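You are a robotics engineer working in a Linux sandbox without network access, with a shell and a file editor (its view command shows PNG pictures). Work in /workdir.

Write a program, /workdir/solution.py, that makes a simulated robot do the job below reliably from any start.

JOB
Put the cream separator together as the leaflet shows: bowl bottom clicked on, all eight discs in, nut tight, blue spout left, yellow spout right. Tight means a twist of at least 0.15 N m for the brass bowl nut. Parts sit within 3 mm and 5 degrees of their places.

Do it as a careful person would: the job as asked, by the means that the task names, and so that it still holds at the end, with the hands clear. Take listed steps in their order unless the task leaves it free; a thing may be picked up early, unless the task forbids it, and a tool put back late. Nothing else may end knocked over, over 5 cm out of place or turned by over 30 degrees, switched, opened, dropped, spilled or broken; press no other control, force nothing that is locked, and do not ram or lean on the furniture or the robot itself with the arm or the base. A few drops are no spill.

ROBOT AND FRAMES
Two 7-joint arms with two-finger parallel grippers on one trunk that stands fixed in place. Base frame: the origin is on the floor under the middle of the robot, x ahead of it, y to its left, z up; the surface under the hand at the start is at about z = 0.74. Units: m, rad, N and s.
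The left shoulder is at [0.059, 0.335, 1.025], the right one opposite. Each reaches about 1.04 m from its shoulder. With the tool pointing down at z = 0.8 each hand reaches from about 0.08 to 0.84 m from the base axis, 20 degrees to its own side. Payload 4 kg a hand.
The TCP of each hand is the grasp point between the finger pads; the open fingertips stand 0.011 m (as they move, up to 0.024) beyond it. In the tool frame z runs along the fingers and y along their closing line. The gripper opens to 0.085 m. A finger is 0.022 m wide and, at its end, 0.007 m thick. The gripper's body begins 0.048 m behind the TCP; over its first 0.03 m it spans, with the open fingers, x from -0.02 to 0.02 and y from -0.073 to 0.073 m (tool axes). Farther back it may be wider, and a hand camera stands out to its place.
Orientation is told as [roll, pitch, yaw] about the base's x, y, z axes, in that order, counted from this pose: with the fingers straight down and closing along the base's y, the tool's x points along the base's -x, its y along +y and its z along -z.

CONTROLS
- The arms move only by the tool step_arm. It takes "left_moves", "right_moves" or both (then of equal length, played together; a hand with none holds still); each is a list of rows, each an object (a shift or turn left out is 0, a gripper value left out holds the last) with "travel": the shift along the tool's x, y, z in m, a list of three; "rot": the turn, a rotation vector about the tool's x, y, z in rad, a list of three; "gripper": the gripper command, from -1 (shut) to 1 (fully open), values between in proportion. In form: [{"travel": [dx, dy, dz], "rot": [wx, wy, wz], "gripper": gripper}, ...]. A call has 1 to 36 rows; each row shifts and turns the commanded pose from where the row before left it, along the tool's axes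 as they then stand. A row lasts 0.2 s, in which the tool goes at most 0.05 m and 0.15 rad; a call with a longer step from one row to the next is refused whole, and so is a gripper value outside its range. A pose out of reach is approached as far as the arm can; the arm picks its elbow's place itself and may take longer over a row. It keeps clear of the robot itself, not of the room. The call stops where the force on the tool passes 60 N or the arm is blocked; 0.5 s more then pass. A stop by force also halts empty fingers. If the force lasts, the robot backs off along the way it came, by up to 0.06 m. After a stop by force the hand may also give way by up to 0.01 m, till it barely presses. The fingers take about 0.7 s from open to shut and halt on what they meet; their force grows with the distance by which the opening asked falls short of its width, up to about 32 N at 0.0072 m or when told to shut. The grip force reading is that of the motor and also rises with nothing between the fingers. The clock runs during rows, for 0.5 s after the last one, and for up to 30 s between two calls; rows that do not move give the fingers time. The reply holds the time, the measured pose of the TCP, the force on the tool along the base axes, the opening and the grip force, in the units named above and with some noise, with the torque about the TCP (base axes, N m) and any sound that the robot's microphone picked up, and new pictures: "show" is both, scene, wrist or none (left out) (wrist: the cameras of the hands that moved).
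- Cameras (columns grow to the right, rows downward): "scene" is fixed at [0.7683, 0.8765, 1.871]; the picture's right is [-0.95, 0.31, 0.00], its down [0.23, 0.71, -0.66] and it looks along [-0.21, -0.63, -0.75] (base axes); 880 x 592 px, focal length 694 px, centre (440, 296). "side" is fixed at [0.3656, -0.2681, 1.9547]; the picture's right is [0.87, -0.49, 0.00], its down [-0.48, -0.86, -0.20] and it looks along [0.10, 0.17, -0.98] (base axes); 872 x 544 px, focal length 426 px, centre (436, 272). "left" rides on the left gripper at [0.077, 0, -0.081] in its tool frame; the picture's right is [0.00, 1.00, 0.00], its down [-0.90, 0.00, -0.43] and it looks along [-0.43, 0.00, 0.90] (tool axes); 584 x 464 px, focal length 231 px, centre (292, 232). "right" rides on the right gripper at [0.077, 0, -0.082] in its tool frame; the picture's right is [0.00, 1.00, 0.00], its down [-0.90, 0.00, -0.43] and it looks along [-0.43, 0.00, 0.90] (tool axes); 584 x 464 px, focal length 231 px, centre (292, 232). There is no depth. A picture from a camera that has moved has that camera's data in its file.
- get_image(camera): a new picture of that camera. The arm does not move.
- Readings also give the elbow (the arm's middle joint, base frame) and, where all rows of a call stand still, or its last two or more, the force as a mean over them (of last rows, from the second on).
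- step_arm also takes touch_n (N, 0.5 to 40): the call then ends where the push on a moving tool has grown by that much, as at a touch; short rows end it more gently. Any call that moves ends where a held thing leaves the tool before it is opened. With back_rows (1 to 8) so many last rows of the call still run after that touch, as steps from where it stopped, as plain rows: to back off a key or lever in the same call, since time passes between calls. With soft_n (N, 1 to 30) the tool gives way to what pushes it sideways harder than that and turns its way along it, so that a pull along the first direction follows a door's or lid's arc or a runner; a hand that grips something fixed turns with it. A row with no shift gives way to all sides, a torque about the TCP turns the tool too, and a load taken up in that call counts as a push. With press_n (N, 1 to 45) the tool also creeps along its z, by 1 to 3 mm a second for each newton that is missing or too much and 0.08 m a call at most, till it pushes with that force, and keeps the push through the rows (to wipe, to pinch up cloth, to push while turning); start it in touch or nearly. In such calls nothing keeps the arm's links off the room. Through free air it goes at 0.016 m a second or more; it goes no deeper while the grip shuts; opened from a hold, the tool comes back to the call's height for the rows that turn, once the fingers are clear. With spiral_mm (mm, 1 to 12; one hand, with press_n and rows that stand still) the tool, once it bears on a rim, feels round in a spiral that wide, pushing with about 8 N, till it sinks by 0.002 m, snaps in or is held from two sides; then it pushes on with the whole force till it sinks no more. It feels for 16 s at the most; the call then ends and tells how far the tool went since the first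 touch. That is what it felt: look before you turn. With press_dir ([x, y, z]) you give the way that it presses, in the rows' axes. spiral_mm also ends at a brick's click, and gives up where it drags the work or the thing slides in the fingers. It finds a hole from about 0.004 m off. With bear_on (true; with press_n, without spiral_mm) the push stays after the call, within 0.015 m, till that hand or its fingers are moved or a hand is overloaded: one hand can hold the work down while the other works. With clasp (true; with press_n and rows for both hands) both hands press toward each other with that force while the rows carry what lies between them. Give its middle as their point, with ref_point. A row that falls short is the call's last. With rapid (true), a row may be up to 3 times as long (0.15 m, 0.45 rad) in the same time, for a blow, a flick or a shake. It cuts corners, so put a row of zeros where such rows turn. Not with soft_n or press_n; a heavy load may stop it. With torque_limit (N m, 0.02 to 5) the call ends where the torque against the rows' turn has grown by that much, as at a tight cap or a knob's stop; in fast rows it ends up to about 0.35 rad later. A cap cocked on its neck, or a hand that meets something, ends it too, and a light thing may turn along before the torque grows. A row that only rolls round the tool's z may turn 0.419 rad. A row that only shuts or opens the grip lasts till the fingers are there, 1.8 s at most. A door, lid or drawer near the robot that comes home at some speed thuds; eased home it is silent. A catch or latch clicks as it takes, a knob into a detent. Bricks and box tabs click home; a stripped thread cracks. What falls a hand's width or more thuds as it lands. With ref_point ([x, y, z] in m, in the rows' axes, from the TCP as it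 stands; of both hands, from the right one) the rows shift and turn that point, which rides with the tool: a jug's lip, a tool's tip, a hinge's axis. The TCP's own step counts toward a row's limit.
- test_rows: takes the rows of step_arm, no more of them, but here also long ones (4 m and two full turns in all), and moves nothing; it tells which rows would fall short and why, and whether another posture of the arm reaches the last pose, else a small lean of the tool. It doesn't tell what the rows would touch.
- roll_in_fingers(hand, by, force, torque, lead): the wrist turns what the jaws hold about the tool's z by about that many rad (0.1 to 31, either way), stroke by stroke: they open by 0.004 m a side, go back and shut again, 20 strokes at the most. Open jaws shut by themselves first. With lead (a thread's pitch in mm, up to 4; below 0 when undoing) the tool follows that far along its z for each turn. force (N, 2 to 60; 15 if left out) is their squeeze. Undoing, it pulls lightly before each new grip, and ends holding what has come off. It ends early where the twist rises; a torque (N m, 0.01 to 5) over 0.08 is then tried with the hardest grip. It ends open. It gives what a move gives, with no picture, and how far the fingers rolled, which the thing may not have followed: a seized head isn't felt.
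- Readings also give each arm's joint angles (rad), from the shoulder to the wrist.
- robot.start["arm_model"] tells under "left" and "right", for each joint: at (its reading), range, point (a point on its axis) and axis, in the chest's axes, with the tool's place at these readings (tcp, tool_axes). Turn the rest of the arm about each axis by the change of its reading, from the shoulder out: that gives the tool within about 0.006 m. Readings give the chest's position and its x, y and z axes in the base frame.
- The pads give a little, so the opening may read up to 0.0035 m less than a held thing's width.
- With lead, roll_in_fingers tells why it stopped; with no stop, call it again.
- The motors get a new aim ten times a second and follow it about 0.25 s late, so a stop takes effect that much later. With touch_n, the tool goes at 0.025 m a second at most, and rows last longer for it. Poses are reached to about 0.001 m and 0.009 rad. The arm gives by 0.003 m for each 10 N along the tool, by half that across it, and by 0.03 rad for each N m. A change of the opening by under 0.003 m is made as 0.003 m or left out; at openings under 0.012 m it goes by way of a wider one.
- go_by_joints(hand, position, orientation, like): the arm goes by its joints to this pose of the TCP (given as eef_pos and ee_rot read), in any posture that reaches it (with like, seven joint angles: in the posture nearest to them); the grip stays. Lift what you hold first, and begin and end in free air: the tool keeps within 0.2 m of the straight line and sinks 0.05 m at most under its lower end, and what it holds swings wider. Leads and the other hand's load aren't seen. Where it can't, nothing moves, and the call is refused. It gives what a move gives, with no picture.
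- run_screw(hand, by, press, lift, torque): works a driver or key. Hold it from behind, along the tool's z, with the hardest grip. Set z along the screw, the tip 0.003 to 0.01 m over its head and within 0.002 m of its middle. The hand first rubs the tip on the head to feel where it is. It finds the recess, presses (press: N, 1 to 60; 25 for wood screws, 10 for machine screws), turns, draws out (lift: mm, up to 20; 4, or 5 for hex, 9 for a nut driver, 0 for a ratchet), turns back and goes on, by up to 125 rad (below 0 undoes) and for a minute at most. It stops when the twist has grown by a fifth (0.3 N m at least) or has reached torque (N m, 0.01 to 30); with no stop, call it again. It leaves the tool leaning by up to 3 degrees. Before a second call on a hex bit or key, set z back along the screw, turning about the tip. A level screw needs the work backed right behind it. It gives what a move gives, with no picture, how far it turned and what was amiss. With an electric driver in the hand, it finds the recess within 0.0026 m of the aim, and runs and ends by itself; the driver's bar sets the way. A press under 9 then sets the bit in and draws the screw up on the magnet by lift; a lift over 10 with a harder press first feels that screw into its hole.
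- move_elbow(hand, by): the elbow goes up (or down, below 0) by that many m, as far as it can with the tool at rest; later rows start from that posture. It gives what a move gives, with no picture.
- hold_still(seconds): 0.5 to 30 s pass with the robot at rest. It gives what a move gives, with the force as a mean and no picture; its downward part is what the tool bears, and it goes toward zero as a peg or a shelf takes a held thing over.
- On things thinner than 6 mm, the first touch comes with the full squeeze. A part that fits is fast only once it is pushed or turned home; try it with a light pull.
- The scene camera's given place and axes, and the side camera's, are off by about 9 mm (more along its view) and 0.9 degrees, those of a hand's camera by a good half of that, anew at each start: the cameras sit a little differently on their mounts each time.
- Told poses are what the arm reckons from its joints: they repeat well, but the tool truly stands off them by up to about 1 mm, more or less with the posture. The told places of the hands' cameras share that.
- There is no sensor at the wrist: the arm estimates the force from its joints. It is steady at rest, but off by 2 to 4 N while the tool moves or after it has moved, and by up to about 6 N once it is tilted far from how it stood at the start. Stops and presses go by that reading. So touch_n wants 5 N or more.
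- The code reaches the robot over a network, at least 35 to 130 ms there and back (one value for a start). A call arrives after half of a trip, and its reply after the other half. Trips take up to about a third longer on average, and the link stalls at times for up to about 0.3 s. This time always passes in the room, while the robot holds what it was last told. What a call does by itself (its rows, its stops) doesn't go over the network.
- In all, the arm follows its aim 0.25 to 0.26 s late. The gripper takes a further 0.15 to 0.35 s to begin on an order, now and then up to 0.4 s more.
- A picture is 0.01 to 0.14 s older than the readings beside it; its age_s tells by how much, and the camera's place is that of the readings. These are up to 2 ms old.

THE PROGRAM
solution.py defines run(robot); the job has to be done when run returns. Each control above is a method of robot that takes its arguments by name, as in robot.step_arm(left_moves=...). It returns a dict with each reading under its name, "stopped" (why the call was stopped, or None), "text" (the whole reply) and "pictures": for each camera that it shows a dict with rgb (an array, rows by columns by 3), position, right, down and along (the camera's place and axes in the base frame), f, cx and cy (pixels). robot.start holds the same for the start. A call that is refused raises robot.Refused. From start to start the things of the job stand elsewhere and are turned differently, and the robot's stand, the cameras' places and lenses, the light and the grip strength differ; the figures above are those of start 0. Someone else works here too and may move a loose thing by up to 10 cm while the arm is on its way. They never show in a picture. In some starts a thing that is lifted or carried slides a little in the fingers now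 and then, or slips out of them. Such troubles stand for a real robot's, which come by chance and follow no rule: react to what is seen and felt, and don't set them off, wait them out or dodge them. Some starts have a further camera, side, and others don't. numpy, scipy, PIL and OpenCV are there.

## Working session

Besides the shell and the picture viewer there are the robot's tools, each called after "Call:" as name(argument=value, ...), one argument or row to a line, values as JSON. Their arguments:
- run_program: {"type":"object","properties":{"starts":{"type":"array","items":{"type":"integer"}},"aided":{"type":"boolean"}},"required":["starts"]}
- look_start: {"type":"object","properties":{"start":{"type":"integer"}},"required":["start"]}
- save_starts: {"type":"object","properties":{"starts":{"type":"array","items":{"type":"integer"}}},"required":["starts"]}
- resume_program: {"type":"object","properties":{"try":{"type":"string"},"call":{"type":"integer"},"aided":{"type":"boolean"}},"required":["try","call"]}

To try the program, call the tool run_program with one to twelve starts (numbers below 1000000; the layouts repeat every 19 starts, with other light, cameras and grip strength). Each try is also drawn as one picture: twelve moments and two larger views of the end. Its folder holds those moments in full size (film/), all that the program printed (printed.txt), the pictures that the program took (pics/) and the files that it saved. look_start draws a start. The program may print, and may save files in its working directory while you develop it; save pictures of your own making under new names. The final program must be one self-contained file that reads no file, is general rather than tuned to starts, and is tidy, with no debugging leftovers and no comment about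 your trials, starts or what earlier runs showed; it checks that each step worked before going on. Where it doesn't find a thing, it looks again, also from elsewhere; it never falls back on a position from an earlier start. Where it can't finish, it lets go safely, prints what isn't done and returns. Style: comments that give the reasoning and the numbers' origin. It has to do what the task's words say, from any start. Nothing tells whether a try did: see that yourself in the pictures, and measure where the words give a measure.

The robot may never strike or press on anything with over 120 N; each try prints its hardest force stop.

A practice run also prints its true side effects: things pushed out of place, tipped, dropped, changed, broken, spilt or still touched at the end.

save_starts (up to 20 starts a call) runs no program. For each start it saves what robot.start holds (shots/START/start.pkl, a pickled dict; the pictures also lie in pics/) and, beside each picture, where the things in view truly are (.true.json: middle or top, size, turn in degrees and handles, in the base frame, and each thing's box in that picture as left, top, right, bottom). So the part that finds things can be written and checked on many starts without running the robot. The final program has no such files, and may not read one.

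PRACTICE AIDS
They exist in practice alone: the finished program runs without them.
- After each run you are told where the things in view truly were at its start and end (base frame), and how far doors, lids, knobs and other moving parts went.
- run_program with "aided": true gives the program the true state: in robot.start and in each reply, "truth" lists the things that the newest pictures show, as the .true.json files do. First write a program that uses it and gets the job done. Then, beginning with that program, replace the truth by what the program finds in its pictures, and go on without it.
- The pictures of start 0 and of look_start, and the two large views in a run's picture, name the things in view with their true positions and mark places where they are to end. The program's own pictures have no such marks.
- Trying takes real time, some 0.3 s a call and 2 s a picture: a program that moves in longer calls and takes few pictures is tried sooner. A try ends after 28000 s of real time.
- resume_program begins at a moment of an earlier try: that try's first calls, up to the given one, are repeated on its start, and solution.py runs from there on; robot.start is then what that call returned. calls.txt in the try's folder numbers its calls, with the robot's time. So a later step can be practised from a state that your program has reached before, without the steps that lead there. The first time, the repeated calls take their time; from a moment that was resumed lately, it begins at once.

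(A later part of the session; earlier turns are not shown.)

```bash
cd /workdir; cat src/6_plans.py
```

```text
# ---------------------------------------------------------------------------------------------
# Grips and seats
# ---------------------------------------------------------------------------------------------

@dataclass(eq=False)
class Grip:
    pose: np.ndarray  # of the tool, in the part's frame
    width: float  # of what lies between the pads
    gap: float  # the opening for coming and going
    cost: float = 0.0
    rough: bool = False  # good only for putting the part on the table

    @property
    def slack(self):
        """The opening for letting go in the seat, where there is little room. The gripper gets to
        one under 12 mm only by way of a wider one."""
        return min(self.gap, max(self.width + 8 * MM, 12.5 * MM))


def grips(width, gap, height, leans, radius=0, flare=0, depth=0, inset=0, climb=0, cost=0):
    """The grips on one place of a part, best lean first (mm and degrees).

    The pads close across the axis, or on a wall at the radius that may flare outward. They meet the
    part at the height, and their ends reach past that by the depth. Where a leaning pad's lower
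    corner would hit something, the pad touches nearer to that corner by the inset, or higher by up
    to the climb.
    """
    found = []
    for (rank, lean), side in product(enumerate(leans), (-1, 1) if radius else (1,)):
        wall = shift(0, side * radius * MM, (height + climb * np.sin(lean * DEG)) * MM) \
            @ turn([-side * flare * DEG, 0, 0])
        for way in (1, -1) if lean else (1,):
            pads = shift(way * inset * (lean > 0) * MM, 0, depth * MM - finger_reach(width * MM))
            more = 0.3 * rank + (way < 0) * (lean / 45) ** 2  # the camera is best on top
            found.append(Grip(wall @ pitch(-way * lean * DEG) @ DOWN @ pads, width * MM, gap * MM, cost + more))
    return found


def turned_round(choices):
    """The grips all round a part whose turn matters, so that one grip means one turn."""
    return [replace(grip, pose=spin(angle * DEG) @ grip.pose) for grip in choices for angle in range(0, 360, 20)]


GRIPS = {
    BOTTOM: grips(15.6, 30, 58, (0, 25, 50), depth=9) + grips(15.6, 30, 54, (90, 80, 70, 100, 60, 108), depth=9),
    # The ring's seat is so near the tube that an upright finger's linkage would hit the tube.
    RING: grips(5, 12, 1.5, (45, 55, 35), radius=34.5, inset=11),
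    # The fingertips stand on a disc's shoulder.
    DISC: grips(25.6, 40, 21, (0, 9, 15), climb=3),
    TOP_DISC: grips(26, 40, 24, (0, 12, 25), climb=5),
    HOOD: grips(34, 48, 80, (0, 12, 25), climb=2),
    NUT: grips(29.4, 43, 1.5, (0, 15, 30), inset=6, climb=5),
    BLUE: turned_round(grips(3, 20, 84, (0, 15, 30), radius=56.5, depth=8)),
    YELLOW: turned_round(grips(3, 20, 25, (0, 15, 30), radius=56.5, depth=8)),
    CHAMBER: grips(3, 20, 32, (0, 15, 30), radius=56.5, depth=8),
    FLOAT: grips(15.6, 30, 14, (0, 15, 30), inset=6, climb=3),
    TANK: grips(2, 20, 55, (0, 15, 30), radius=68.5, flare=4.5, depth=10),
    PLUG: grips(21.6, 36, 70.5, (0, 15, 30, 45, 60, 85), depth=7),
}
# A part that has fallen over or stands hemmed in is taken across its widest, from any side. One that
# is too wide for that is taken by its foot ring or its rim, with a lean that lets the wrist turn it over.
ANY_LEAN = range(30, 181, 10)
FOOT_GRIPS = grips(2.5, 14, 2.7, (60, 67, 74), radius=53.2, flare=180, depth=5, inset=11)
ROUGH_GRIPS = {kind: [replace(grip, cost=1.0, rough=True) for grip in choices] for kind, choices in {
    DISC: grips(62, 76, 1, ANY_LEAN, depth=8),
    TOP_DISC: grips(62, 76, 1, ANY_LEAN, depth=8),
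    HOOD: grips(74, 85, 35, ANY_LEAN, depth=12),
    NUT: grips(29.6, 43, 5, ANY_LEAN, depth=6),
    BLUE: turned_round(grips(3, 20, 80, (45, 60), radius=56.5, depth=8, inset=8)
                       + grips(3, 20, 12, (40, 55), radius=47.5, flare=180, depth=8, inset=8)),
    YELLOW: turned_round(FOOT_GRIPS),
    CHAMBER: FOOT_GRIPS,
    FLOAT: grips(49.6, 63, 6, ANY_LEAN, depth=6),
    TANK: FOOT_GRIPS,
    PLUG: grips(21.6, 30, 70.5, ANY_LEAN, depth=2.5) + grips(11.6, 20, 25, range(50, 131, 20), depth=2),
}.items()}

# At the foot of the tube, only a lean keeps the palm off the tube's end.
SEATED_DISC_GRIP = grips(25.6, 40, 21, (33,), inset=10, climb=3)[0]
# A spout in its seat is turned by its pipe, from outside; the lean keeps the camera off the tank.
PIPE_GRIPS = {kind: Grip(posture(place(kind.solids[0].pose @ shift(z=43 * MM)), np.pi, 60 * DEG), 16.6 * MM, 40 * MM)
              for kind in (BLUE, YELLOW)}


@dataclass
class Step:
    """A step of the leaflet. Heights are those of the part's foot over the table, in mm."""

    kind: Kind
    seat: float  # where it ends
    stop: float  # where the way down in the fingers ends
    press: float  # how much farther the hand is aimed, to make sure
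    host: Kind = None  # what it sits on, if it does so loosely
    facing: float = 0.0  # degrees from ahead to the left, for a spout


FIRST_DISC = Step(DISC, 77, 87.5, 0)  # any lower, the tube's end would meet the palm
STEPS = [
    Step(BOTTOM, 67, 68, 2),  # it rests on its catch till it is pressed
    Step(RING, 75, 79.5, 2),  # the outer finger meets the bowl's rim
    FIRST_DISC,
    Step(DISC, 83, 87.5, 0),
    *[Step(DISC, seat, seat, 2) for seat in range(89, 120, 6)],  # they stack 6 mm apart
    Step(TOP_DISC, 125, 125, 2),
    Step(HOOD, 80.5, 80.5, 2),
    Step(NUT, 169, 176.5, 2),  # it rests on the start of the thread
    # The rest sit loosely on each other, and a hand that still pressed would drag them as it opens.
    Step(BLUE, 60, 60, 0, BASE, facing=90),
    Step(YELLOW, 146, 146, 0, BLUE, facing=-90),
    Step(CHAMBER, 172, 172, 0, YELLOW),
    Step(FLOAT, 184.5, 184.5, 0, CHAMBER),
    Step(TANK, 206, 206, 0, CHAMBER),
    Step(PLUG, 215, 215, 0, TANK),
]


# ---------------------------------------------------------------------------------------------
# Planning
# ---------------------------------------------------------------------------------------------

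FAR = 20 * MM  # room beyond this makes no difference
LIFT = 35 * MM  # of the straight way up from a grip
MARGINS = 6 * MM, 1 * MM  # round the hand's body: as a rule, and where there is no other way
EASY = 3.5  # the cost of a leg up to which it is better than going by way of a stop


def room_among(things, points, needs=0.0):
    """The least room that the points have from the things, beyond what each needs."""
    needs = np.broadcast_to(needs, points.shape[:-1]).ravel()
    points, least = points.reshape(-1, 3), FAR
    points, needs = points[points[:, 2] < TABLE + 0.33], needs[points[:, 2] < TABLE + 0.33]
    for thing in things:
        near = ((points - thing.middle) ** 2).sum(1) < (thing.kind.bound + 1.5 * FAR) ** 2
        if near.any():
            least = min(least, (thing.distance(points[near]) - needs[near]).min())
    return least


class Scene:
    """What is known of the table and the things on it, and the ways between them."""

    def __init__(self, table, things):
        self.table, self.things = table, things
        self.base = next(thing for thing in things if thing.kind is BASE)
        self.refused = []  # (hand, tool pose) where an arm was blocked or fell short
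        self.margin = MARGINS[0]

    def but(self, thing):
        return without(self.things, thing)

    def fitted(self):
        return [thing for thing in self.things if thing.fitted]

    def seated(self, kind):
        return next(thing for thing in self.fitted() if thing.kind is kind)

    def loose(self, kind):
        return [thing for thing in self.things if thing.kind is kind and not thing.fitted]

    def top(self):
        """The height of the separator as far as it is built."""
        return max(thing.skin[:, 2].max() for thing in self.fitted())

    def seat(self, step, height):
        """The part's pose at a height. A loose one has 1.5 mm of play on its host; half of that
        is used to bring it nearer to the base's axis, so that offsets don't add up."""
        off = sum((self.offset(thing) for thing in self.fitted() if thing.kind is step.host), np.zeros(3))
        off -= unit(off) * min(norm(off), 0.7 * MM)
        return shift(*(place(self.base.pose) + off)[:2], TABLE + height * MM) @ spin(step.facing * DEG)

    def offset(self, thing):
        """The level way from the base's axis to the thing's middle."""
        return (thing.middle - self.base.middle) * (1, 1, 0)

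    def off_axis(self, thing):
        return norm(self.offset(thing))

    def lift(self, thing):
        """How far the thing has to go straight up to be free of the separator, or of the table."""
        floor = self.top() + 12 * MM if self.off_axis(thing) < 20 * MM else TABLE + LIFT
        return max(floor - thing.skin[:, 2].min(), 0.0)

    def hand_points(self, opening):
        points, shares = hand_skin(round(opening, 3))
        return points, self.margin * shares

    def room(self, tools, opening, load=None, grip=None):
        """The least room of the hand and its load at the tool poses, from the things and the wall."""
        points, needs = self.hand_points(opening)
        if grip is not None:
            carried = moved(inverse(grip.pose), load.kind.skin[::1 + len(load.kind.skin) // 500])
            points, needs = np.vstack([points, carried]), np.r_[needs, np.zeros(len(carried))]
        points = moved(tools, points)
        wall = self.table[:, 0].max() + FAR - points[..., 0].max()  # one may stand behind the table
        return min(wall, room_among(self.but(load), points, needs))

    def height(self, tools, opening):
        """How high the hand stays over the table at the tool poses."""
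        return moved(tools, self.hand_points(opening)[0])[..., 2].min() - TABLE

    def way_in(self, thing, grip, tool):
        """The direction from which the open fingers get to the grip, past whatever of the thing
        overhangs it: from above, from the open end of a lying part whose wall they take, or else
        along themselves. None if there is none."""
        points, needs = self.hand_points(grip.gap)
        points = moved(tool, points)
        usual = -np.sign(grip.pose[2, 2]) * axis(thing.pose) if thing.lies and grip.width < 4 * MM else UP
        if room_among([thing], points, needs) > 0:
            for outward in (usual, -axis(tool))[:1 + (tool[2, 2] < 0)]:
                if room_among([thing], points + np.arange(8, 81, 8)[:, None, None] * MM * outward, needs) >= 3 * MM:
                    return outward
        return None

    def away(self, tool):
        """The level direction in which a hand comes out from under the separator."""
        return unit((place(tool @ shift(z=-0.1)) - self.base.middle) * (1, 1, 0))

    def retreat(self, tool, opening):
        """Where an empty hand goes from a tight spot: straight up, unless another way is clearer."""
        ways = frame(origin=np.linspace(0.2, 1, 5)[:, None, None] * LIFT * [UP, -axis(tool), self.away(tool)]) @ tool
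        rooms = [min(self.room(way, opening), self.height(way, opening), 3 * MM) for way in ways.swapaxes(0, 1)]
        return ways[-1, np.argmax(rooms + np.array([MM, 0, 0]))]

    def strain(self, hand, tools):
        """The arm's strain, and more near the poses that it has refused."""
        strain = hand.strain(tools)
        for other, pose in self.refused:
            if other is hand:
                unlike = norm((tools - pose)[..., :3, :3].reshape(*strain.shape, 9)) \
                    + norm(place(tools) - place(pose)) / 0.25
                strain = strain + 4 * ramp(unlike, 0.9, 0.0)
        return strain

    def route(self, hand, start, goal, opening, load=None, grip=None, least_room=3 * MM):
        """The corners of the lowest way with good room: up, across and down. None if there is none."""
        heights = np.array([0, 20, 45, 75, 110, 150, 200, 260]) * MM

        def climbs(pose):
            """The heights over the pose that the hand gets to, and the room that it has there."""
            steps = np.arange(0, heights[-1] + MM, 15 * MM)
            free = [self.room(raised(pose, step), opening, load, grip) for step in steps]
            least = min(free[0], 4 * MM) - MM
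            within = np.isfinite(hand.strain(raised(pose, heights)))
            return [height for height, fine in zip(heights, within | ~within[0])
                    if fine and min(free[:int(height / (15 * MM)) + 1]) > max(least, 0) or not height]

        def exits(pose):
            """The ways up from the pose; where something overhangs it, also after drawing back."""
            found, back = [[raised(pose, height)] for height in climbs(pose)], pose
            if self.room(raised(pose, heights), opening, load, grip) < 3 * MM:
                least = max(min(self.room(pose, opening, load, grip), 4 * MM) - MM, 0)
                for back in frame(origin=np.outer(np.arange(1, 11) * 15 * MM, self.away(pose))) @ pose:
                    if self.room(back, opening, load, grip) <= least or not np.isfinite(hand.strain(back)):
                        break
                    if self.room(raised(back, heights), opening, load, grip) > 10.5 * MM:
                        return found + [[back, raised(back, height)] for height in climbs(back)]
            return found

        pairs = sorted(product(exits(start), exits(goal)),
                       key=lambda pair: 4 * max(way[-1][2, 3] for way in pair) + sum(way[-1][2, 3] for way in pair))
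        rooms = []
        for curved, (out, back) in product((False, True), pairs):
            # An arm that is stretched far gains height by drawing in; one near its shoulder goes round it.
            first, last = out[-1], back[-1]
            middle = hand.shoulder + WRIST_TO_TCP * axis(last) + 0.5 * unit(hand.wrist(first) + hand.wrist(last))
            across = [frame(last[:3, :3], middle)] * curved + [last]
            poses = hand.path(across, 0.025, start=first)
            if hand.reaches(poses):
                room = min(self.room(poses, opening, load, grip), self.height(poses, opening))
                rooms.append((room, -len(rooms), out + across + back[:-1]))
                if room > 10.5 * MM:
                    break
        if not rooms or max(rooms)[0] < least_room:
            return None
        corners = [start, *max(rooms)[2], goal]
        return [pose for before, pose in zip(corners, corners[1:]) if not np.allclose(before, pose)] or [goal]

    def low_route(self, hand, goal):
        """A route that keeps the load just over the table as far as the separator, and rises there
        over a bare spot: should it slip, it doesn't fall far or bounce off. None if there is none."""
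        load, there = hand.load, replace(hand.load, pose=goal @ inverse(hand.grip.pose))
        heights = [thing.skin[:, 2].min() - TABLE for thing in (load, there)]
        if not heights[0] < 2 * LIFT < heights[1] - LIFT or axis(load.pose) @ axis(there.pose) < 0.85:
            return None
        gaps, bearings = lattice(np.array([15, 45, 80]) * MM, np.arange(12) * 30 * DEG).T
        spots = place(self.base.pose @ spin(bearings) @ shift(BASE.radius + load.kind.radius + gaps))
        feet = frame(origin=spots - place(there.pose) + LIFT * UP) @ goal
        feet = feet[[inside(self.table, spot) > 0.12 and hand.strain(foot) < 2 for spot, foot in zip(spots, feet)]]
        costs = norm(place(feet) - place(hand.pose)) + 3 * norm((place(feet) - place(goal))[:, :2])
        ways = []
        for foot, cost in sorted(zip(feet, costs), key=lambda pair: pair[1]):
            if len(ways) < 4 and self.room(foot, hand.opening, load, hand.grip) > 12 * MM:
                along, up = (self.route(hand, *ends, hand.opening, load, hand.grip, 8 * MM)
                             for ends in ((hand.pose, foot), (foot, goal)))
                if along and up:
                    ways.append((cost + 4 * max(pose[2, 3] - foot[2, 3] for pose in along), along + up))
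        return min(ways, key=lambda pair: pair[0])[1] if ways else None

    def viewpoints(self, hand, thing, like, distance):
        """Poses from which the camera has the thing clear of the fingers, nearest to "like" first."""
        sight = np.array([-np.sin(18 * DEG), 0, np.cos(18 * DEG)])  # the fingertips begin at 35 degrees
        facings, leans, extras = lattice(np.arange(12) * 30 * DEG, np.array([-15, 0, 15, 30]) * DEG, [0, 0.06, 0.12]).T
        turned = posture(thing.middle, facings + lean_and_facing(like)[1], leans)
        tools = np.vstack([turned, [frame(like[:3, :3], thing.middle)]])
        extras = np.r_[extras, 0]
        tools = tools @ frame(origin=-place(hand.camera) - np.outer(distance + extras, sight))
        costs = self.strain(hand, tools) + 10 * extras + norm((tools - like)[:, :3, :3].reshape(-1, 9))
        top = thing.skin[thing.skin[:, 2] >= thing.middle[2]][::5]
        for index in np.argsort(costs)[:np.isfinite(costs).sum()]:
            if self.room(tools[index], hand.opening) > 12 * MM and self.height(tools[index], hand.opening) > 30 * MM:
                eye = place(tools[index] @ hand.camera)
                hidden = np.any([other.hides(top, eye) for other in self.but(thing) if not thing.fitted], 0)
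                if np.mean(hidden) < 0.25:
                    yield tools[index]

    def free_spots(self, thing, count):
        """Roomy places on the table, apart from each other, that both arms may get to."""
        spots = lattice(np.arange(0.3, 0.75, 0.02), np.arange(-0.4, 0.41, 0.02), [TABLE])
        radius = thing.kind.bound if thing.lies else thing.kind.radius
        outlines = [other.footprint() for other in self.but(thing)]
        rooms = np.array([min(inside(self.table, spot), *(-inside(outline, spot) for outline in outlines))
                          for spot in spots]) - radius
        merits = np.minimum(rooms, 0.05) - 0.08 * norm(spots - (0.45, 0, TABLE)) \
            - 0.05 * ramp(norm(spots - place(self.base.pose)), 0.22, 0.12)  # the separator will grow
        merits[rooms < 10 * MM] = -np.inf
        chosen = []
        while len(chosen) < count and np.isfinite(merits.max()):
            chosen.append(spots[merits.argmax()])
            merits[norm(spots - chosen[-1]) < 0.08] = -np.inf
        return chosen


@dataclass
class Leg:
    """One pick and place: the tool's poses at both ends, and how far it rises over the second."""

    cost: float
    hand: Hand
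    grip: Grip
    start: np.ndarray
    end: np.ndarray
    hover: float
    rest: np.ndarray = None  # where the thing comes to rest on the table; none if it ends in the seat


class Planner:
    """Weighs the ways to get one thing into its seat."""

    def __init__(self, scene, thing, step):
        self.scene, self.thing, self.step = scene, thing, step
        self.seat = scene.seat(step, step.stop)
        self.fallen = tilt(thing.pose) > 40 * DEG
        self.known = {}

    def best_turn(self, hand, grip, pose, picking=False):
        """The cost and tool pose of the best turn of the grip about the thing at this pose."""
        key = hand, grip, pose.tobytes(), picking
            self.known[key] = min(self.turns(hand, grip, pose, picking), key=lambda pair: pair[0])

    def turns(self, hand, grip, pose, picking):
        yield np.inf, None
        there, seated = Thing(self.thing.kind, pose), pose is self.seat
        if seated and there.kind is NUT and tilt(grip.pose @ DOWN) > 10 * DEG:
            return  # the wrist has to turn the nut about its axis
        angles = np.arange(0, 360, 360 if there.kind.span else 15) * DEG
        tools = pose @ spin(angles) @ grip.pose
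        strains = self.scene.strain(hand, tools) / 2 \
            + self.scene.strain(hand, raised(tools, self.scene.lift(there))) / 2
        points, needs = self.scene.hand_points(grip.gap)
        best = np.inf
        for index in np.argsort(strains):
            if strains[index] >= best:
                break
            # What is held already may be let go a little over the table.
            if (moved(tools[index], points)[:, 2] - needs).min() < TABLE + (-5 if grip is hand.grip else 0.5) * MM:
                continue
            outward = self.scene.way_in(there, grip, tools[index]) if picking else UP
            if outward is None:
                continue
            heights = np.array([4, 20, 50] if seated else [0, 15, 35]) * MM
            shifts = np.unique(np.vstack([np.outer(heights, way) for way in (outward, UP)]), axis=0)
            room = self.scene.room(frame(origin=shifts) @ tools[index], grip.slack if seated else grip.gap, self.thing)
            if room > 0.7 * MM:
                cost = strains[index] + (1 if seated else 3) * ramp(room, 12 * MM, 0) ** 2
                best = min(best, cost)
                yield cost, tools[index]

    def legs(self, choices, start, goal):
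        """The legs from one pose of the thing to another, cheapest first. No start: it is held."""
        found = []
        for hand, grip in choices:
            cost, first = (0.0, hand.pose) if start is None else self.best_turn(hand, grip, start, picking=True)
            if np.isfinite(cost):
                more, last = self.best_turn(hand, grip, goal)
                if np.isfinite(more):
                    hover = self.scene.lift(Thing(self.thing.kind, goal))
                    found.append(Leg(cost + more + grip.cost, hand, grip, first, last, hover))
        return sorted(found, key=lambda leg: leg.cost)

    def stops(self):
        """Where the thing may wait on the table for another grip: its pose when let go, and at rest."""
        kind, (upright, *others) = self.thing.kind, self.thing.kind.rests()
        pairs = [(upright, upright)]
        if self.fallen:
            pairs += [(rest, rest) for rest in others if Thing(kind, rest).lies]
            # Let go on the edge of its foot, well short of the balance, it tips onto the foot. A wrist
            # that has turned it over has its camera below, and may have to stay a little higher.
            edge = shift(kind.skin[kind.skin[:, 2] < MM, 0].max())
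            balance = np.arctan2(edge[0, 3], kind.skin[:, 2].mean())
            angles = np.arange(balance - 14 * DEG, 10 * DEG, -15 * DEG)
            tips = [(angle, 0) for angle in angles] + list(product(angles[:1], (15 * MM, 30 * MM)))
            turns = spin(np.array([120, 180, 240] if kind.span else [0]) * DEG)
            for (angle, height), turned in product(tips, turns):
                pairs.append((raised(upright, height) @ edge @ pitch(angle) @ inverse(edge) @ turned, upright @ turned))
        for spot in self.scene.free_spots(self.thing, 3 if kind.span or self.fallen else 6):
            for pose, rest in pairs:
                for angle in range(0, 360, 45 if tilt(pose) > DEG else 120 if kind.span else 360):
                    where = shift(*spot[:2]) @ spin(angle * DEG)
                    yield where @ pose, where @ rest

    def options(self, hands, holder=None, to_seat=True):
        """The next legs that lead to the seat, the best first."""
        kind = self.thing.kind
        choices, start = list(product(hands, GRIPS[kind] + ROUGH_GRIPS.get(kind, []))), self.thing.pose
        if holder:
            choices, start = [(holder, holder.grip)], None
        direct = self.legs([choice for choice in choices if to_seat and not choice[1].rough], start, self.seat)
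        easy = [leg for leg in direct if leg.cost < EASY]
        yield from easy[:6]
        others = direct[len(easy):][:4]
        onward = [choice for choice in product(hands, GRIPS[kind]) if np.isfinite(self.best_turn(*choice, self.seat)[0])]
        for stop, rest in self.stops():
            for leg in self.legs(choices, start, stop)[:2]:
                seconds = self.legs(onward, rest, self.seat)
                if seconds or holder or tilt(rest) < tilt(self.thing.pose) - 20 * DEG:
                    fall = (stop - rest)[2] @ np.r_[kind.middle, 1]
                    more = 1 + fall / (12 * MM) + 2 * (tilt(stop) - tilt(rest)) + (seconds[0].cost if seconds else 20)
                    others.append(replace(leg, cost=leg.cost + more, rest=rest))
        yield from sorted(others, key=lambda leg: leg.cost)[:12]


def hemmed_in(scene, steps, hands):
    """Those of the steps whose parts would be hard to get at, once the parts before them are on."""
    def cost(planner):
        legs = planner.legs(product(hands, GRIPS[planner.step.kind]), planner.thing.pose, planner.seat)
        return min([EASY] + [leg.cost for leg in legs])

    future, found = Scene(scene.table, scene.things), []
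    for step in steps:
        for thing in scene.loose(step.kind):
            if step is not steps[0] and future.off_axis(thing) < 0.17:
                # The same things stand round it, but for those that go on before it.
                bare = Scene(scene.table, without(future.things, *without(future.fitted(), *scene.things)))
                then, now = (cost(Planner(each, thing, step)) for each in (future, bare))
                if then == EASY or then > now + 0.7:  # which is more than two steps of lean
                    found.append(step)
            future.things = future.but(thing) + [Thing(step.kind, future.seat(step, step.stop), fitted=True)]
    return found
```

```bash
cd /workdir; cat src/4_search.py
```

```text
# ---------------------------------------------------------------------------------------------
# Finding
# ---------------------------------------------------------------------------------------------

FAINT = 0.25  # the least fit that bears out a belief
SURE = 0.42  # the least fit of a thing that counts as seen
PLAIN = 0.62  # and the fit from which there is no need to look further


def fits(thing, views, others, motions=np.eye(4)[None], soft=False):
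    """How well the thing fits after each motion: about 0.7 where it is, under 0.4 where it is not."""
    total, count = np.zeros(len(motions)), FEW
    for view in views:
        points, normals = view.lines(thing, others, gap=max(4, thing.kind.bound / (12 * MM)))
        for some in batches(np.arange(len(motions))):
            pixels, _ = view.project(moved(motions[some], points))
            total[some] += (view.agreement(pixels, normals, soft) * view.read(view.free, pixels)).sum(1)
        count += len(points)
    return total / count


def match(thing, views, others, motions=np.eye(4)[None], soft=False):
    """Leave the thing in the motion where it fits best, and tell how well."""
    scores = fits(thing, views, others, motions, soft)
    thing.pose = motions[scores.argmax()] @ thing.pose
    return scores.max()


def refit(thing, views, others, about, ranges, freedom):
    """Find the thing near its believed pose, and tell how well it fits.

    The ranges are shifts along and turns about the x, y and z of the frame "about". The believed
    pose and the best few of those are adjusted; the farther one ends, the better it has to fit.
    """
    motions = about @ motion(lattice(*ranges)) @ inverse(about)
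    scores = fits(thing, views, others, motions, soft=True).reshape([len(each) for each in ranges])
    peaks = np.flatnonzero(scores == maximum_filter(scores, 3))
    trials = []
    for start in (np.eye(4), *motions[peaks[np.argsort(-scores.flat[peaks])[:6]]]):
        trial = replace(thing, pose=start @ thing.pose)
        adjust([trial], views, freedom, others, (3 if trials else 5, 3, 2, 1.5, 1.5), about)
        fit = match(trial, views, others)
        doubt = 0.15 * ramp(norm(trial.skin - thing.skin).max(), 0.5 * MM, 5 * MM)
        trials.append((fit - doubt, fit, trial.pose))
    _, fit, thing.pose = max(trials, key=lambda trial: trial[0])
    return fit


def slides(thing, reach, step):
    """Motions over the table, with turns where they show."""
    x, y, arc = lattice(spread(reach, step), spread(reach, step), spread(reach * thing.aimed, step)).T
    return shift(x, y) @ shift(*thing.middle) @ spin(arc / thing.kind.bound) @ shift(*-thing.middle)


def fit_of(thing, views, others):
    """How well the thing fits where it is. A spout is first turned to where its pipe is seen,
    which is too small a share of the whole to be found with it; without the pipe it doesn't fit."""
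    if thing.kind.span < 360:
        return match(thing, views, others)
    kind, trials = replace(thing.kind, solids=thing.kind.solids[:1]), []
    for pose in thing.pose @ spin(spread(30 if thing.fitted else 180, 6) * DEG):
        alone, turns = Thing(kind, pose), pose @ spin(spread(3, 1) * DEG) @ inverse(pose)
        trials.append((match(alone, views, [replace(thing, pose=pose), *others], turns), alone.pose))
    fit, pose = max(trials, key=lambda pair: pair[0])
    if fit < (0.15 if thing.fitted else FAINT):  # in its seat, it is seen against its own colour
        return fit
    thing.pose = pose
    return match(thing, views, others)


def hanging(disc, views, others):
    """The first disc as it hangs with one edge on the ring, if it does. It then tilts about its neck,
    by so little that a free fit takes the ring's edge for its own; so both states are tried outright."""
    neck = disc.pose @ shift(z=24 * MM)
    tilted = raised(neck, 1.2 * MM) @ spin(np.arange(12) * 30 * DEG) @ pitch(4.7 * DEG) @ inverse(neck)
    trials = [replace(disc, pose=change @ disc.pose) for change in (np.eye(4), *tilted)]
    scores = np.array([np.mean([fits(trial, [view], others, slides(disc, 1.2 * MM, 0.3 * MM)).max() for view in views])
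                       for trial in trials])
    return trials[scores.argmax()] if scores.max() > scores[0] + 0.015 else None


def present(thing, views, others):
    """Whether a part that fell toward its seat is there. What lies under it has many of the same
    lines, so that its fit alone doesn't tell: it has to beat that of the lines that it would hide."""
    if thing.kind in (RING, NUT, FLOAT):  # nothing beside them has their colour
        shown = [view.read(view.paints, view.project(thing.skin)[0])[:, PAINTS[thing.kind.paint]] for view in views]
        return np.mean(shown) > 25
    motions, total, count = slides(thing, 1.5 * MM, 0.3 * MM), 0, FEW
    for view, other in product(views, [other for other in others if other.fitted]):
        points, normals = view.lines(other, without(others, other))
        hidden = thing.hides(points, view.eye)
        total += view.agreement(view.project(moved(motions, points[hidden]))[0], normals[hidden]).sum(1)
        count += hidden.sum()
    return fits(thing, views, others, motions).max() > total.max() / count - 0.03


def settle(thing, views, others):
    """Fit the thing flat on the table, or propped on something where several views show that.
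    Tell how well it fits."""
    spin_freedom, others = 5 * DEG * thing.aimed, without(others, thing)
    adjust([thing], views, [3 * MM, 3 * MM, 0, 0, 0, spin_freedom], others)
    if len(views) > 1:
        free, flat = replace(thing, propped=True), match(thing, views, others)
        freedom = [3 * MM, 3 * MM, 5 * MM, 8 * DEG, 8 * DEG, spin_freedom]
        if flat < PLAIN and thing.kind.paint != "wood" and thing.kind is not LEAFLET:
            ranges = [spread(12 * MM, 4 * MM)] * 2 + [np.arange(-4, 29, 4) * MM] + [spread(36 * DEG, 9 * DEG)] * 2
            refit(free, views[:3], others, frame(origin=thing.middle), ranges + [[0]], freedom)
        adjust([free], views, freedom, others, (3, 3, 2, 1.5))
        better = thing.kind is RING or match(free, views, others) > flat + 0.05
        if thing.propped or (better and (free.skin - thing.skin)[:, 2].max() > 3.5 * MM):
            thing.pose, thing.propped = free.pose, True
    return fit_of(thing, views, others)


def locate(thing, views, others):
    """Settle the thing by close views, within a finger's width of where it is believed to be; one
    that has strayed, either way up. Tell how well it fits."""
    trials = [replace(thing)]
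    if thing.strayed and not (thing.lies or thing.propped or thing.kind.two_way):
        trials.append(replace(thing, pose=thing.pose @ shift(z=thing.kind.height) @ pitch(np.pi)))
    for trial in trials:
        if not trial.propped:
            match(trial, views, others, slides(trial, 9 * MM, 1.5 * MM), soft=True)
    fit, best = max(((settle(trial, views, others), trial) for trial in trials), key=lambda pair: pair[0])
    thing.pose, thing.propped = best.pose, best.propped
    return fit


def best_views(thing, views, count=5):
    """The views that show the most of the thing, and the largest."""
    def worth(view):
        pixels, depths = view.project(thing.skin[::5])
        return np.mean(view.read(view.free, pixels)) ** 2 / norm(thing.middle - view.eye)

    return [view for view in sorted(views, key=worth, reverse=True)[:count] if worth(view) > 0]


class Colours:
    """The paints that the views agree on in the space over the table, cell by cell."""

    CELL = 6 * MM

    def __init__(self, views):
        # The space spans what the arms reach, up to the top of the highest part.
        xs, ys, heights = (np.arange(*span, self.CELL) for span in ((0.1, 1.15), (-0.9, 0.9), (0, 0.115)))
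        self.floor, layers = lattice(xs, ys, [TABLE]).reshape(len(xs), len(ys), 3), []
        for height in heights:
            cells, total, weights = self.floor + height * UP, 0, 1e-6
            for view in views:
                pixels, _ = view.project(cells)
                weight = np.float32(view.read(view.free, pixels) / norm(cells - view.eye) ** 2)[..., None]
                total, weights = total + view.read(view.paints, pixels) * weight, weights + weight
            layers.append(np.uint8(total / weights))
        self.cells = np.moveaxis(np.array(layers), 3, 0).copy()

    def paint(self, name, layer=0):
        return self.cells[PAINTS[name], layer] / np.float32(255)

    def table(self):
        """The corners of the table's top: the rectangle round the largest brown patch."""
        brown = cv2.morphologyEx(np.uint8(self.paint("table") > 0.6), cv2.MORPH_OPEN, np.ones((3, 3)))
        _, labels, sizes, _ = cv2.connectedComponentsWithStats(brown)
        patch = self.floor[labels == 1 + sizes[1:, cv2.CC_STAT_AREA].argmax(), :2]
        return cv2.boxPoints(cv2.minAreaRect(patch.astype(np.float32)))

    def vote(self, kind, pose):
        """For each spot, how much of the kind's paint lies on it there, with bare table round it."""
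        cells = np.round((moved(pose, kind.skin) - TABLE * UP) / self.CELL).astype(int)
        cells = cells[cells[:, 2] < self.cells.shape[1]]
        size = abs(cells[:, :2]).max() + 4
        covered = np.zeros((2 * size + 1, 2 * size + 1), np.uint8)
        covered[cells[:, 0] + size, cells[:, 1] + size] = 1
        halo = np.float32(cv2.dilate(covered, np.ones((7, 7))) - cv2.dilate(covered, np.ones((3, 3))))
        sample = np.random.default_rng(0).permutation(cells)[:150]
        on = sum(np.roll(self.paint(kind.paint, max(z, 0)), (-x, -y), (0, 1)) for x, y, z in sample) / len(sample)
        return on * (0.2 + cv2.filter2D(self.paint("table"), -1, halo / halo.sum()))

    def guesses(self, kind, rest, table):
        """The poses on the table that the colours speak for, the likeliest first."""
        span = 360 if Thing(kind, rest).lies else kind.span
        poses = spin(spread(span / 2, 10) * DEG) @ rest
        votes = np.array([self.vote(kind, pose) for pose in poses])
        best = votes.max(0)
        peaks = np.argwhere((best == maximum_filter(best, 7)) & (best > 0.08))
        peaks = sorted(map(tuple, peaks), key=lambda cell: -best[cell])
        return [shift(*self.floor[cell][:2]) @ poses[votes[:, cell[0], cell[1]].argmax()]
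                for cell in peaks if inside(table, self.floor[cell]) > -20 * MM]


def inside(outline, point):
    """How far the point lies inside the outline; below 0 outside."""
    return cv2.pointPolygonTest(outline, (float(point[0]), float(point[1])), True)


def find(wanted, views, known, table, fallen=False):
    """Search the views for the wanted kinds beside the known things; strike those found off the list.

    The colours give guesses and the edges judge them. Each round takes the best ones, which
    leaves fewer false guesses for the next. Unless they may have fallen, things are taken to
    stand upright till the last round.
    """
    colours, found = Colours(views) if wanted else None, []
    for upright, least, tries in ((not fallen, 0.55, 4), (not fallen, 0.5, 8), (False, SURE, 12)):
        scored = []
        for kind in dict.fromkeys(wanted):
            for rest in kind.rests()[:1 if upright else None]:
                guesses = (Thing(kind, pose) for pose in colours.guesses(kind, rest, table))
                guesses = (guess for guess in guesses if not any(map(guess.overlaps, known + found)))
                for guess in islice(guesses, tries + 2 * wanted.count(kind)):
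                    seen, step = best_views(guess, views), max(3 * MM, kind.bound / 40)
                    for reach in (5 * step, 3 * step):
                        match(guess, seen[:3], known + found, slides(guess, reach, step), soft=True)
                    scored.append((match(guess, seen, known + found, slides(guess, step, step / 3)), guess))
        # From afar, a flat part looks much the same upside down; upright is likelier.
        for score, guess in sorted(scored, key=lambda pair: 0.04 * (tilt(pair[1].pose) > DEG) - pair[0]):
            if score > least and guess.kind in wanted and not any(map(guess.overlaps, known + found)):
                wanted.remove(guess.kind)
                found.append(guess)
    return found
```

```bash
cd /workdir; cat src/2_shapes.py; cat dev/rv.py; cat dev/an.sh
```

```text
# ---------------------------------------------------------------------------------------------
# Shapes
# ---------------------------------------------------------------------------------------------

class Turned:
    """A solid of revolution, given by the corners (radius, height; mm) of its section."""

    CELL, BORDER = 0.5 * MM, 80 * MM  # of the table of distances

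    def __init__(self, corners, pose=np.eye(4)):
        self.pose = pose
        self.corners = np.array(corners) * MM
        self.sides = np.roll(self.corners, -1, 0) - self.corners
        bends = (unit(self.sides) * unit(np.roll(self.sides, 1, 0))).sum(1)
        self.rims = self.corners[(self.corners[:, 0] > 0) & (bends < np.cos(25 * DEG))]
        size = np.round((self.corners.max(0) + [self.BORDER, 2 * self.BORDER]) / self.CELL).astype(int)
        outside = np.ones(size[::-1], np.uint8)
        outline = np.round((self.corners + [0, self.BORDER]) / self.CELL).astype(np.int32)
        cv2.fillPoly(outside, [outline], 0)
        self.distances = cv2.distanceTransform(outside, cv2.DIST_L2, 5) * self.CELL

    def distance(self, points):
        """How far the points are from the solid: 0 inside, and counted only up to BORDER."""
        rows = (points[..., 2] + self.BORDER) / self.CELL + 0.5
        columns = np.hypot(points[..., 0], points[..., 1]) / self.CELL + 0.5
        return self.distances[np.clip(rows, 0, self.distances.shape[0] - 1).astype(int),
                              np.clip(columns, 0, self.distances.shape[1] - 1).astype(int)]

    def skin(self, gap):
        """Points all over the surface, about a gap apart."""
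        rings = [self.ring(*(corner + share * side), gap)[0]
                 for corner, side in zip(self.corners, self.sides) if corner[0] or side[0]
                 for share in np.arange(0, 1, 1 / np.ceil(norm(side) / gap))]
        return np.concatenate(rings)

    @staticmethod
    def ring(radius, height, gap):
        angles = np.linspace(0, 2 * np.pi, int(2 * np.pi * radius / gap) + 3, endpoint=False)
        cos, sin, zero = np.cos(angles), np.sin(angles), np.zeros_like(angles)
        return np.c_[radius * cos, radius * sin, zero + height], np.c_[-sin, cos, zero]

    def lines(self, eye, gap):
        """Points and directions of the lines that an eye may see: the rims and the outlines."""
        found = [self.ring(radius, height, gap) for radius, height in self.rims]
        for (radius, height), (dr, dz) in zip(self.corners, self.sides):
            if abs(dz) < 4 * MM or not (radius or dr):
                continue
            # The outline of a cone runs where its normal is square to the line of sight.
            cosine = (radius + dr / dz * (eye[2] - height)) / max(np.hypot(*eye[:2]), 1e-6)
            if abs(cosine) >= 1:
                continue
            count = int(np.hypot(dr, dz) / gap) + 1
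            shares = (np.arange(count)[:, None] + 0.5) / count
            for angle in np.arctan2(eye[1], eye[0]) + np.arccos(cosine) * np.array([-1, 1]):
                outward = np.array([np.cos(angle), np.sin(angle), 0])
                along = dr * outward + dz * UP
                found.append((radius * outward + height * UP + shares * along,
                              np.tile(unit(along), (count, 1))))
        return [np.concatenate(each) for each in zip(*found)]

    def hides(self, points, eye):
        """Whether the solid lies between each point and the eye: a ray cuts each cone twice."""
        rays = unit(eye - points)
        (r0, z0), (dr, dz) = self.corners.T, self.sides.T
        start, ray = points[:, None], rays[:, None]
        offset, slope = dz * r0 + dr * (start[..., 2] - z0), dr * ray[..., 2]
        a = dz ** 2 * (ray[..., :2] ** 2).sum(-1) - slope ** 2
        b = dz ** 2 * (ray[..., :2] * start[..., :2]).sum(-1) - slope * offset
        c = dz ** 2 * (start[..., :2] ** 2).sum(-1) - offset ** 2
        root = np.sqrt(np.maximum(b * b - a * c, 0))
        hidden = np.zeros(len(points), bool)
        for far in (-b + root, -b - root):
            far = far / np.where(a == 0, 1e-30, a)
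            cut = start + far[..., None] * ray
            r, z = np.hypot(cut[..., 0], cut[..., 1]) - r0, cut[..., 2] - z0
            share = (r * dr + z * dz) / (dr ** 2 + dz ** 2)
            on_side = (abs(share - 0.5) < 0.5) & (np.hypot(r - share * dr, z - share * dz) < 1e-5)
            hidden |= (on_side & (far > 0.3 * MM) & (far < norm(eye - points)[:, None])).any(1)
        return hidden


class Block:
    """A box of a size (mm) round the origin of its pose."""

    def __init__(self, size, pose):
        self.pose = pose
        self.half = np.array(size) * MM / 2

    def distance(self, points):
        return norm(np.maximum(abs(points) - self.half, 0))

    def skin(self, gap):
        shares = lattice(*[np.linspace(-1, 1, int(2 * half / gap) + 2) for half in self.half])
        return shares[abs(shares).max(1) == 1] * self.half

    def lines(self, eye, gap):
        shares = lattice(*[np.linspace(-1, 1, int(2 * half / gap) + 2) for half in self.half])
        shares = shares[(abs(shares) == 1).sum(1) == 2]
        return shares * self.half, 1.0 * (abs(shares) < 1)

    def hides(self, points, eye):
        rays = eye - points + 1e-12
        ends = (np.array([-1, 1])[:, None, None] * (self.half - 0.1 * MM) - points) / rays
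        return np.maximum(ends.min(0).max(1), 0) < np.minimum(ends.max(0).min(1), 1)


@dataclass(eq=False)
class Kind:
    """A sort of thing on the table."""

    name: str
    paint: str
    solids: list
    span: float = 0  # degrees of turn about its own axis that have to be told apart
    two_way: bool = False  # whether it is the same upside down

    def __post_init__(self):
        self.skin = np.concatenate([moved(s.pose, s.skin(7 * MM)) for s in self.solids])
        self.height = self.skin[:, 2].max()
        self.radius = norm(self.skin[:, :2]).max()
        self.middle = UP * self.height / 2
        self.bound = norm(self.skin - self.middle).max()

    def above_table(self, pose):
        return moved(pose, self.skin)[:, 2].min() > TABLE - MM

    def rests(self):
        """The poses in which it may lie over the table's origin: upright, then on those long sides
        of its section's hull that its weight falls within. A spout on its side rolls either way
        till its pipe meets the table."""
        poses = [shift(z=TABLE)]
        if isinstance(self.solids[-1], Turned):
            half, weight = self.solids[-1].corners, np.array([0, self.skin[:, 2].mean()])
            hull = cv2.convexHull(np.vstack([half, half * [-1, 1]]).astype(np.float32))[:, 0]
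            for corner, side in zip(hull, np.roll(hull, -1, 0) - hull):
                angle = np.arctan2(side[1], side[0]) % (2 * np.pi)
                stable = norm(side) > 0.5 * self.bound and 0 < (weight - corner) @ side < side @ side
                if stable and 0 < angle < (179 if self.two_way else 181) * DEG:
                    pose = shift(z=TABLE) @ pitch(angle) @ shift(-corner[0], 0, -corner[1])
                    roll = next(roll for roll in np.arange(180) * DEG if self.above_table(pose @ spin(roll)))
                    poses += [pose @ spin(each) for each in {roll, -roll}]
        return [shift(*-moved(pose, self.middle[None])[0, :2]) @ pose for pose in poses]


def pipe(start, end):
    """The pipe of a spout, between two points (radius, height; mm) on the part's x side."""
    run = np.subtract(end, start)
    pose = shift(start[0] * MM, 0, start[1] * MM) @ pitch(np.arctan2(*run))
    return Turned([(0, 0), (8.3, 0), (8.3, norm(run)), (0, norm(run))], pose)


# The sections were measured in close pictures of the parts, to about half a millimetre.
BASE = Kind("base", "green", [Turned([
    (0, 0), (70, 0), (70, 7), (62, 7), (58, 56), (54, 60), (45, 60), (45, 63), (43, 66.5), (4, 66.5),
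    (4, 96), (0, 96)])])
BOTTOM = Kind("bowl bottom", "steel", [Turned([
    (4.7, 0), (40, 0), (40, 14), (38, 14), (38, 8), (25, 8), (11.5, 30), (7.8, 30), (7.8, 107),
    (5.5, 110), (4.7, 110)])])
RING = Kind("rubber ring", "red", [Turned([(32, 0), (37, 0), (37, 5), (32, 5)])], two_way=True)
DISC = Kind("disc", "steel", [Turned([
    (29, 0), (31, 0), (16, 22), (12.8, 22), (12.8, 26), (8.5, 26), (8.5, 21), (15, 21)])])
TOP_DISC = Kind("top disc", "white", [Turned([
    (29, 0), (31, 0), (16, 22), (13, 22), (13, 36), (8.5, 36), (8.5, 21), (15, 21)])])
HOOD = Kind("hood", "steel", [Turned([
    (35, 0), (37, 0), (37, 50), (17, 79), (17, 88), (8.5, 88), (8.5, 82), (15, 79), (35, 50)])])
NUT = Kind("nut", "yellow", [Turned([
    (8.7, 0), (14.1, 0), (14.8, 0.7), (14.8, 9), (14.1, 9.7), (8.7, 9.7), (8.3, 9.3), (8.3, 0.4)])],
    two_way=True)
BLUE = Kind("blue spout", "blue", [pipe((57, 82.5), (111.5, 72)), Turned([
    (46, 0), (49, 0), (49, 68), (58, 68), (58, 92), (55, 92), (55, 71), (30, 71), (30, 89), (27, 89),
    (27, 68), (46, 68)])], span=360)
YELLOW = Kind("yellow spout", "yellow", [pipe((57, 22), (111.5, 12.5)), Turned([
    (52, 0), (54.5, 0), (54.5, 6), (58, 6), (58, 32), (55, 32), (55, 9), (21, 19), (21, 16), (52, 6)])],
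    span=360)
CHAMBER = Kind("float chamber", "white", [Turned([
    (52, 0), (54.5, 0), (54.5, 6), (58, 6), (58, 40), (55, 40), (55, 12), (28.5, 12), (28.5, 21.5),
    (26, 21.5), (26, 12), (3.5, 12), (3.5, 6), (52, 6)])])
FLOAT = Kind("float", "red", [Turned([
    (0, 0), (22.8, 0), (24.8, 2), (24.8, 10), (22.8, 12), (7.8, 12), (7.8, 20), (6.8, 21), (0, 21)])])
TANK = Kind("tank", "steel", [Turned([
    (52, 0), (54.5, 0), (54.5, 6), (58, 6), (68, 34), (69.5, 63.5), (71.5, 63.5), (71.5, 65.5),
    (67.5, 65.5), (66.5, 34), (56, 9), (11.5, 9), (11.5, 27), (6.5, 27), (6.5, 9), (0, 9), (0, 6),
    (52, 6)])])
PLUG = Kind("plug", "black", [Turned([
    (0, 0), (4.5, 0), (5.8, 2), (5.8, 61), (10.1, 61), (10.8, 61.7), (10.8, 78), (8.9, 80), (0, 80)])])
STAND = Kind("wooden stand", "wood", [Block((57, 57, 26), shift(z=13 * MM))], span=90)
REST = Kind("wooden rest", "wood", [Block((8, 60, 10), shift(x * MM, 0, 5 * MM)) for x in (-25, 25)]
            + [Block((42, 8, 4), shift(z=2 * MM))], span=180)
LEAFLET = Kind("leaflet", "white", [Block((297, 420, 2), pitch(-58 * DEG) @ shift(148.5 * MM))],
               span=60)  # it faces the reader


@dataclass(eq=False)
class Thing:
    """One thing, and where it is believed to be."""

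    kind: Kind
    pose: np.ndarray
    fitted: bool = False  # whether it sits in its place on the separator
    propped: bool = False  # whether it leans on something rather than rests on the table
    strayed: bool = False  # whether it was lost, and may have fallen over

    @property
    def lies(self):
        return 20 * DEG < tilt(self.pose) < 160 * DEG

    @property
    def aimed(self):
        """Whether a turn about the vertical changes how it looks."""
        return self.kind.span > 0 or self.lies

    @property
    def middle(self):
        return moved(self.pose, self.kind.middle[None])[0]

    @property
    def skin(self):
        return moved(self.pose, self.kind.skin)

    def footprint(self):
        return cv2.convexHull(self.skin[:, :2].astype(np.float32))

    def overlaps(self, other):
        """Whether the two claim the same spot of the table. Things may lie on the wooden ones,
        and stand under what is fitted on the base."""
        if (self.kind.paint == "wood") != (other.kind.paint == "wood") or other.fitted and other.kind is not BASE:
            return False
        if norm(self.middle - other.middle) > self.kind.bound + other.kind.bound:
            return False
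        prints = [thing.footprint() / MM for thing in (self, other)]
        return cv2.intersectConvexConvex(*prints)[0] > 0.35 * min(map(cv2.contourArea, prints))

    def solids(self):
        return [(solid, self.pose @ solid.pose) for solid in self.kind.solids]

    def distance(self, points):
        return np.min([solid.distance(moved(inverse(pose), points))
                       for solid, pose in self.solids()], 0)

    def hides(self, points, eye):
        hidden = np.zeros(len(points), bool)
        rays = unit(eye - points)
        near = norm(np.cross(self.middle - points, rays)) < self.kind.bound
        for solid, pose in self.solids() if near.any() else ():
            local = moved(inverse(pose), np.vstack([points[near], eye]))
            hidden[near] |= solid.hides(local[:-1], local[-1])
        return hidden

    def lines(self, eye, gap):
        """Points and directions along the thing's edges and outlines, hidden ones among them."""
        found = []
        for solid, pose in self.solids():
            points, directions = solid.lines(moved(inverse(pose), eye[None])[0], gap)
            found.append((moved(pose, points), directions @ pose[:3, :3].T))
        return [np.concatenate(each) for each in zip(*found)]


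def without(things, *some):
    return [other for other in things if other not in some]


def as_one(things):
    """The things joined into one, in the frame of the first."""
    solids = []
    for solid, pose in (pair for thing in things for pair in thing.solids()):
        solids.append(copy(solid))
        solids[-1].pose = inverse(things[0].pose) @ pose
    return Thing(Kind("several things", "", solids), things[0].pose)


"""views of real-solution runs"""
import sys,pickle,glob,time,numpy as np
sys.path.insert(0,'/workdir/dev')
from mont import mont,lab
for f in sorted(glob.glob('/workdir/src/[1-7]_*.py')): exec(compile(open(f).read(),f,'exec'))
np.set_printoptions(precision=1,suppress=True,linewidth=200)
KINDS={k.name:k for k in list(globals().values()) if isinstance(k,Kind)}
class Run:
    def __init__(s,run):
        s.dir=glob.glob(f'/workdir/runs/{run}')[0]; s.L=[]
        for name in sorted(glob.glob(s.dir+'/views*.pkl')):
            f=open(name,'rb')
            while f.peek(1):
                r=pickle.load(f); s.L+=r if isinstance(r,list) else [r]
        assert s.L
        s.hands={}
        for side in ('left','right'):
            h=s.hands[side]=Hand(None,{side+'_ee_rot':[0,0,0],side+'_eef_pos':[0,0,0]},side); last=[r for r in s.L if r['side']==side]
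            if last: h.mount=last[-1]['mount']; h.camera=last[-1]['camera']
    def rgb(s,n): return cv2.imdecode(s.L[n]['picture']['rgb'],1)
    def view(s,n):
        r=s.L[n]; h=s.hands[r['side']]; h.readings=r['st']; h.brown=h.brown
        v=View(dict(r['picture'],rgb=s.rgb(n)),h); v.rgb=s.rgb(n); v.n=n; return v
    def things(s,n):
        out=[]
        for name,pose,fitted,held in s.L[n]['things']:
            t=Thing(KINDS[name],pose.copy(),fitted); t.held=held; out.append(t)
        return out
def over(v,things,sc=2,crop=None,others=None,mask=False,gap=4):
    im=v.rgb.copy()
    if mask: im[~v.free]=(im[~v.free]*.6+[0,80,0]).astype(np.uint8)
    im=cv2.resize(im,None,fx=sc,fy=sc,interpolation=cv2.INTER_CUBIC)
    for t in things:
        P,n=v.lines(t,[o for o in (others or things) if o is not t],gap)
        for x,y in ((v.project(P)[0]+.5)*sc-.5).round().astype(int): im[max(y-(sc>2),0):y+1,max(x-(sc>2),0):x+1]=(255,0,255)
    if crop is not None: im=im[int(max(crop[1],0)*sc):int(crop[3]*sc),int(max(crop[0],0)*sc):int(crop[2]*sc)]
    return im
def zoom(v,t,size=420,others=None,k=1.05,draw=True):
    u,d=v.project(t.middle); r=min(t.kind.bound*v.focal/d*k,290); sc=size/(2*r)
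    return over(v,([t] if draw is True else draw or []),sc,(u[0]-r,u[1]-r,u[0]+r,u[1]+r),others)[:size,:size]
def sheet(ims,cols,path='/tmp/o.png',names=None):
    H=max(i.shape[0] for i in ims); W=max(i.shape[1] for i in ims); rows=-(-len(ims)//cols)
    out=np.zeros((rows*H,cols*W,3),np.uint8)
    for n,i in enumerate(ims):
        y,x=n//cols*H,n%cols*W; out[y:y+i.shape[0],x:x+i.shape[1]]=i
        if names: cv2.putText(out,str(names[n]),(x+3,y+14),0,.45,(255,255,0),1,cv2.LINE_AA)
    cv2.imwrite(path,out[...,::-1])
#!/bin/sh
# anomalies of runs: an.sh 020 [width]
for d in /workdir/runs/$1*; do echo "== $(basename $d) $(grep '^\[' $d/dev.txt | tail -1 | cut -d' ' -f1)"
awk '/^\[[0-9|]*\] [A-Z]/{cur=$2 $3} /!!|NUDGE|UNSEEN|CANNOT|SPIRAL|STOP|FOUND|heard|Error|hook error|stopped:/ && !/heard: snap|torque asked/{ $1=$1; print cur ": " $0}' $d/dev.txt | uniq -f2 | cut -c1-${2:-190} | head -${3:-14}; done
```

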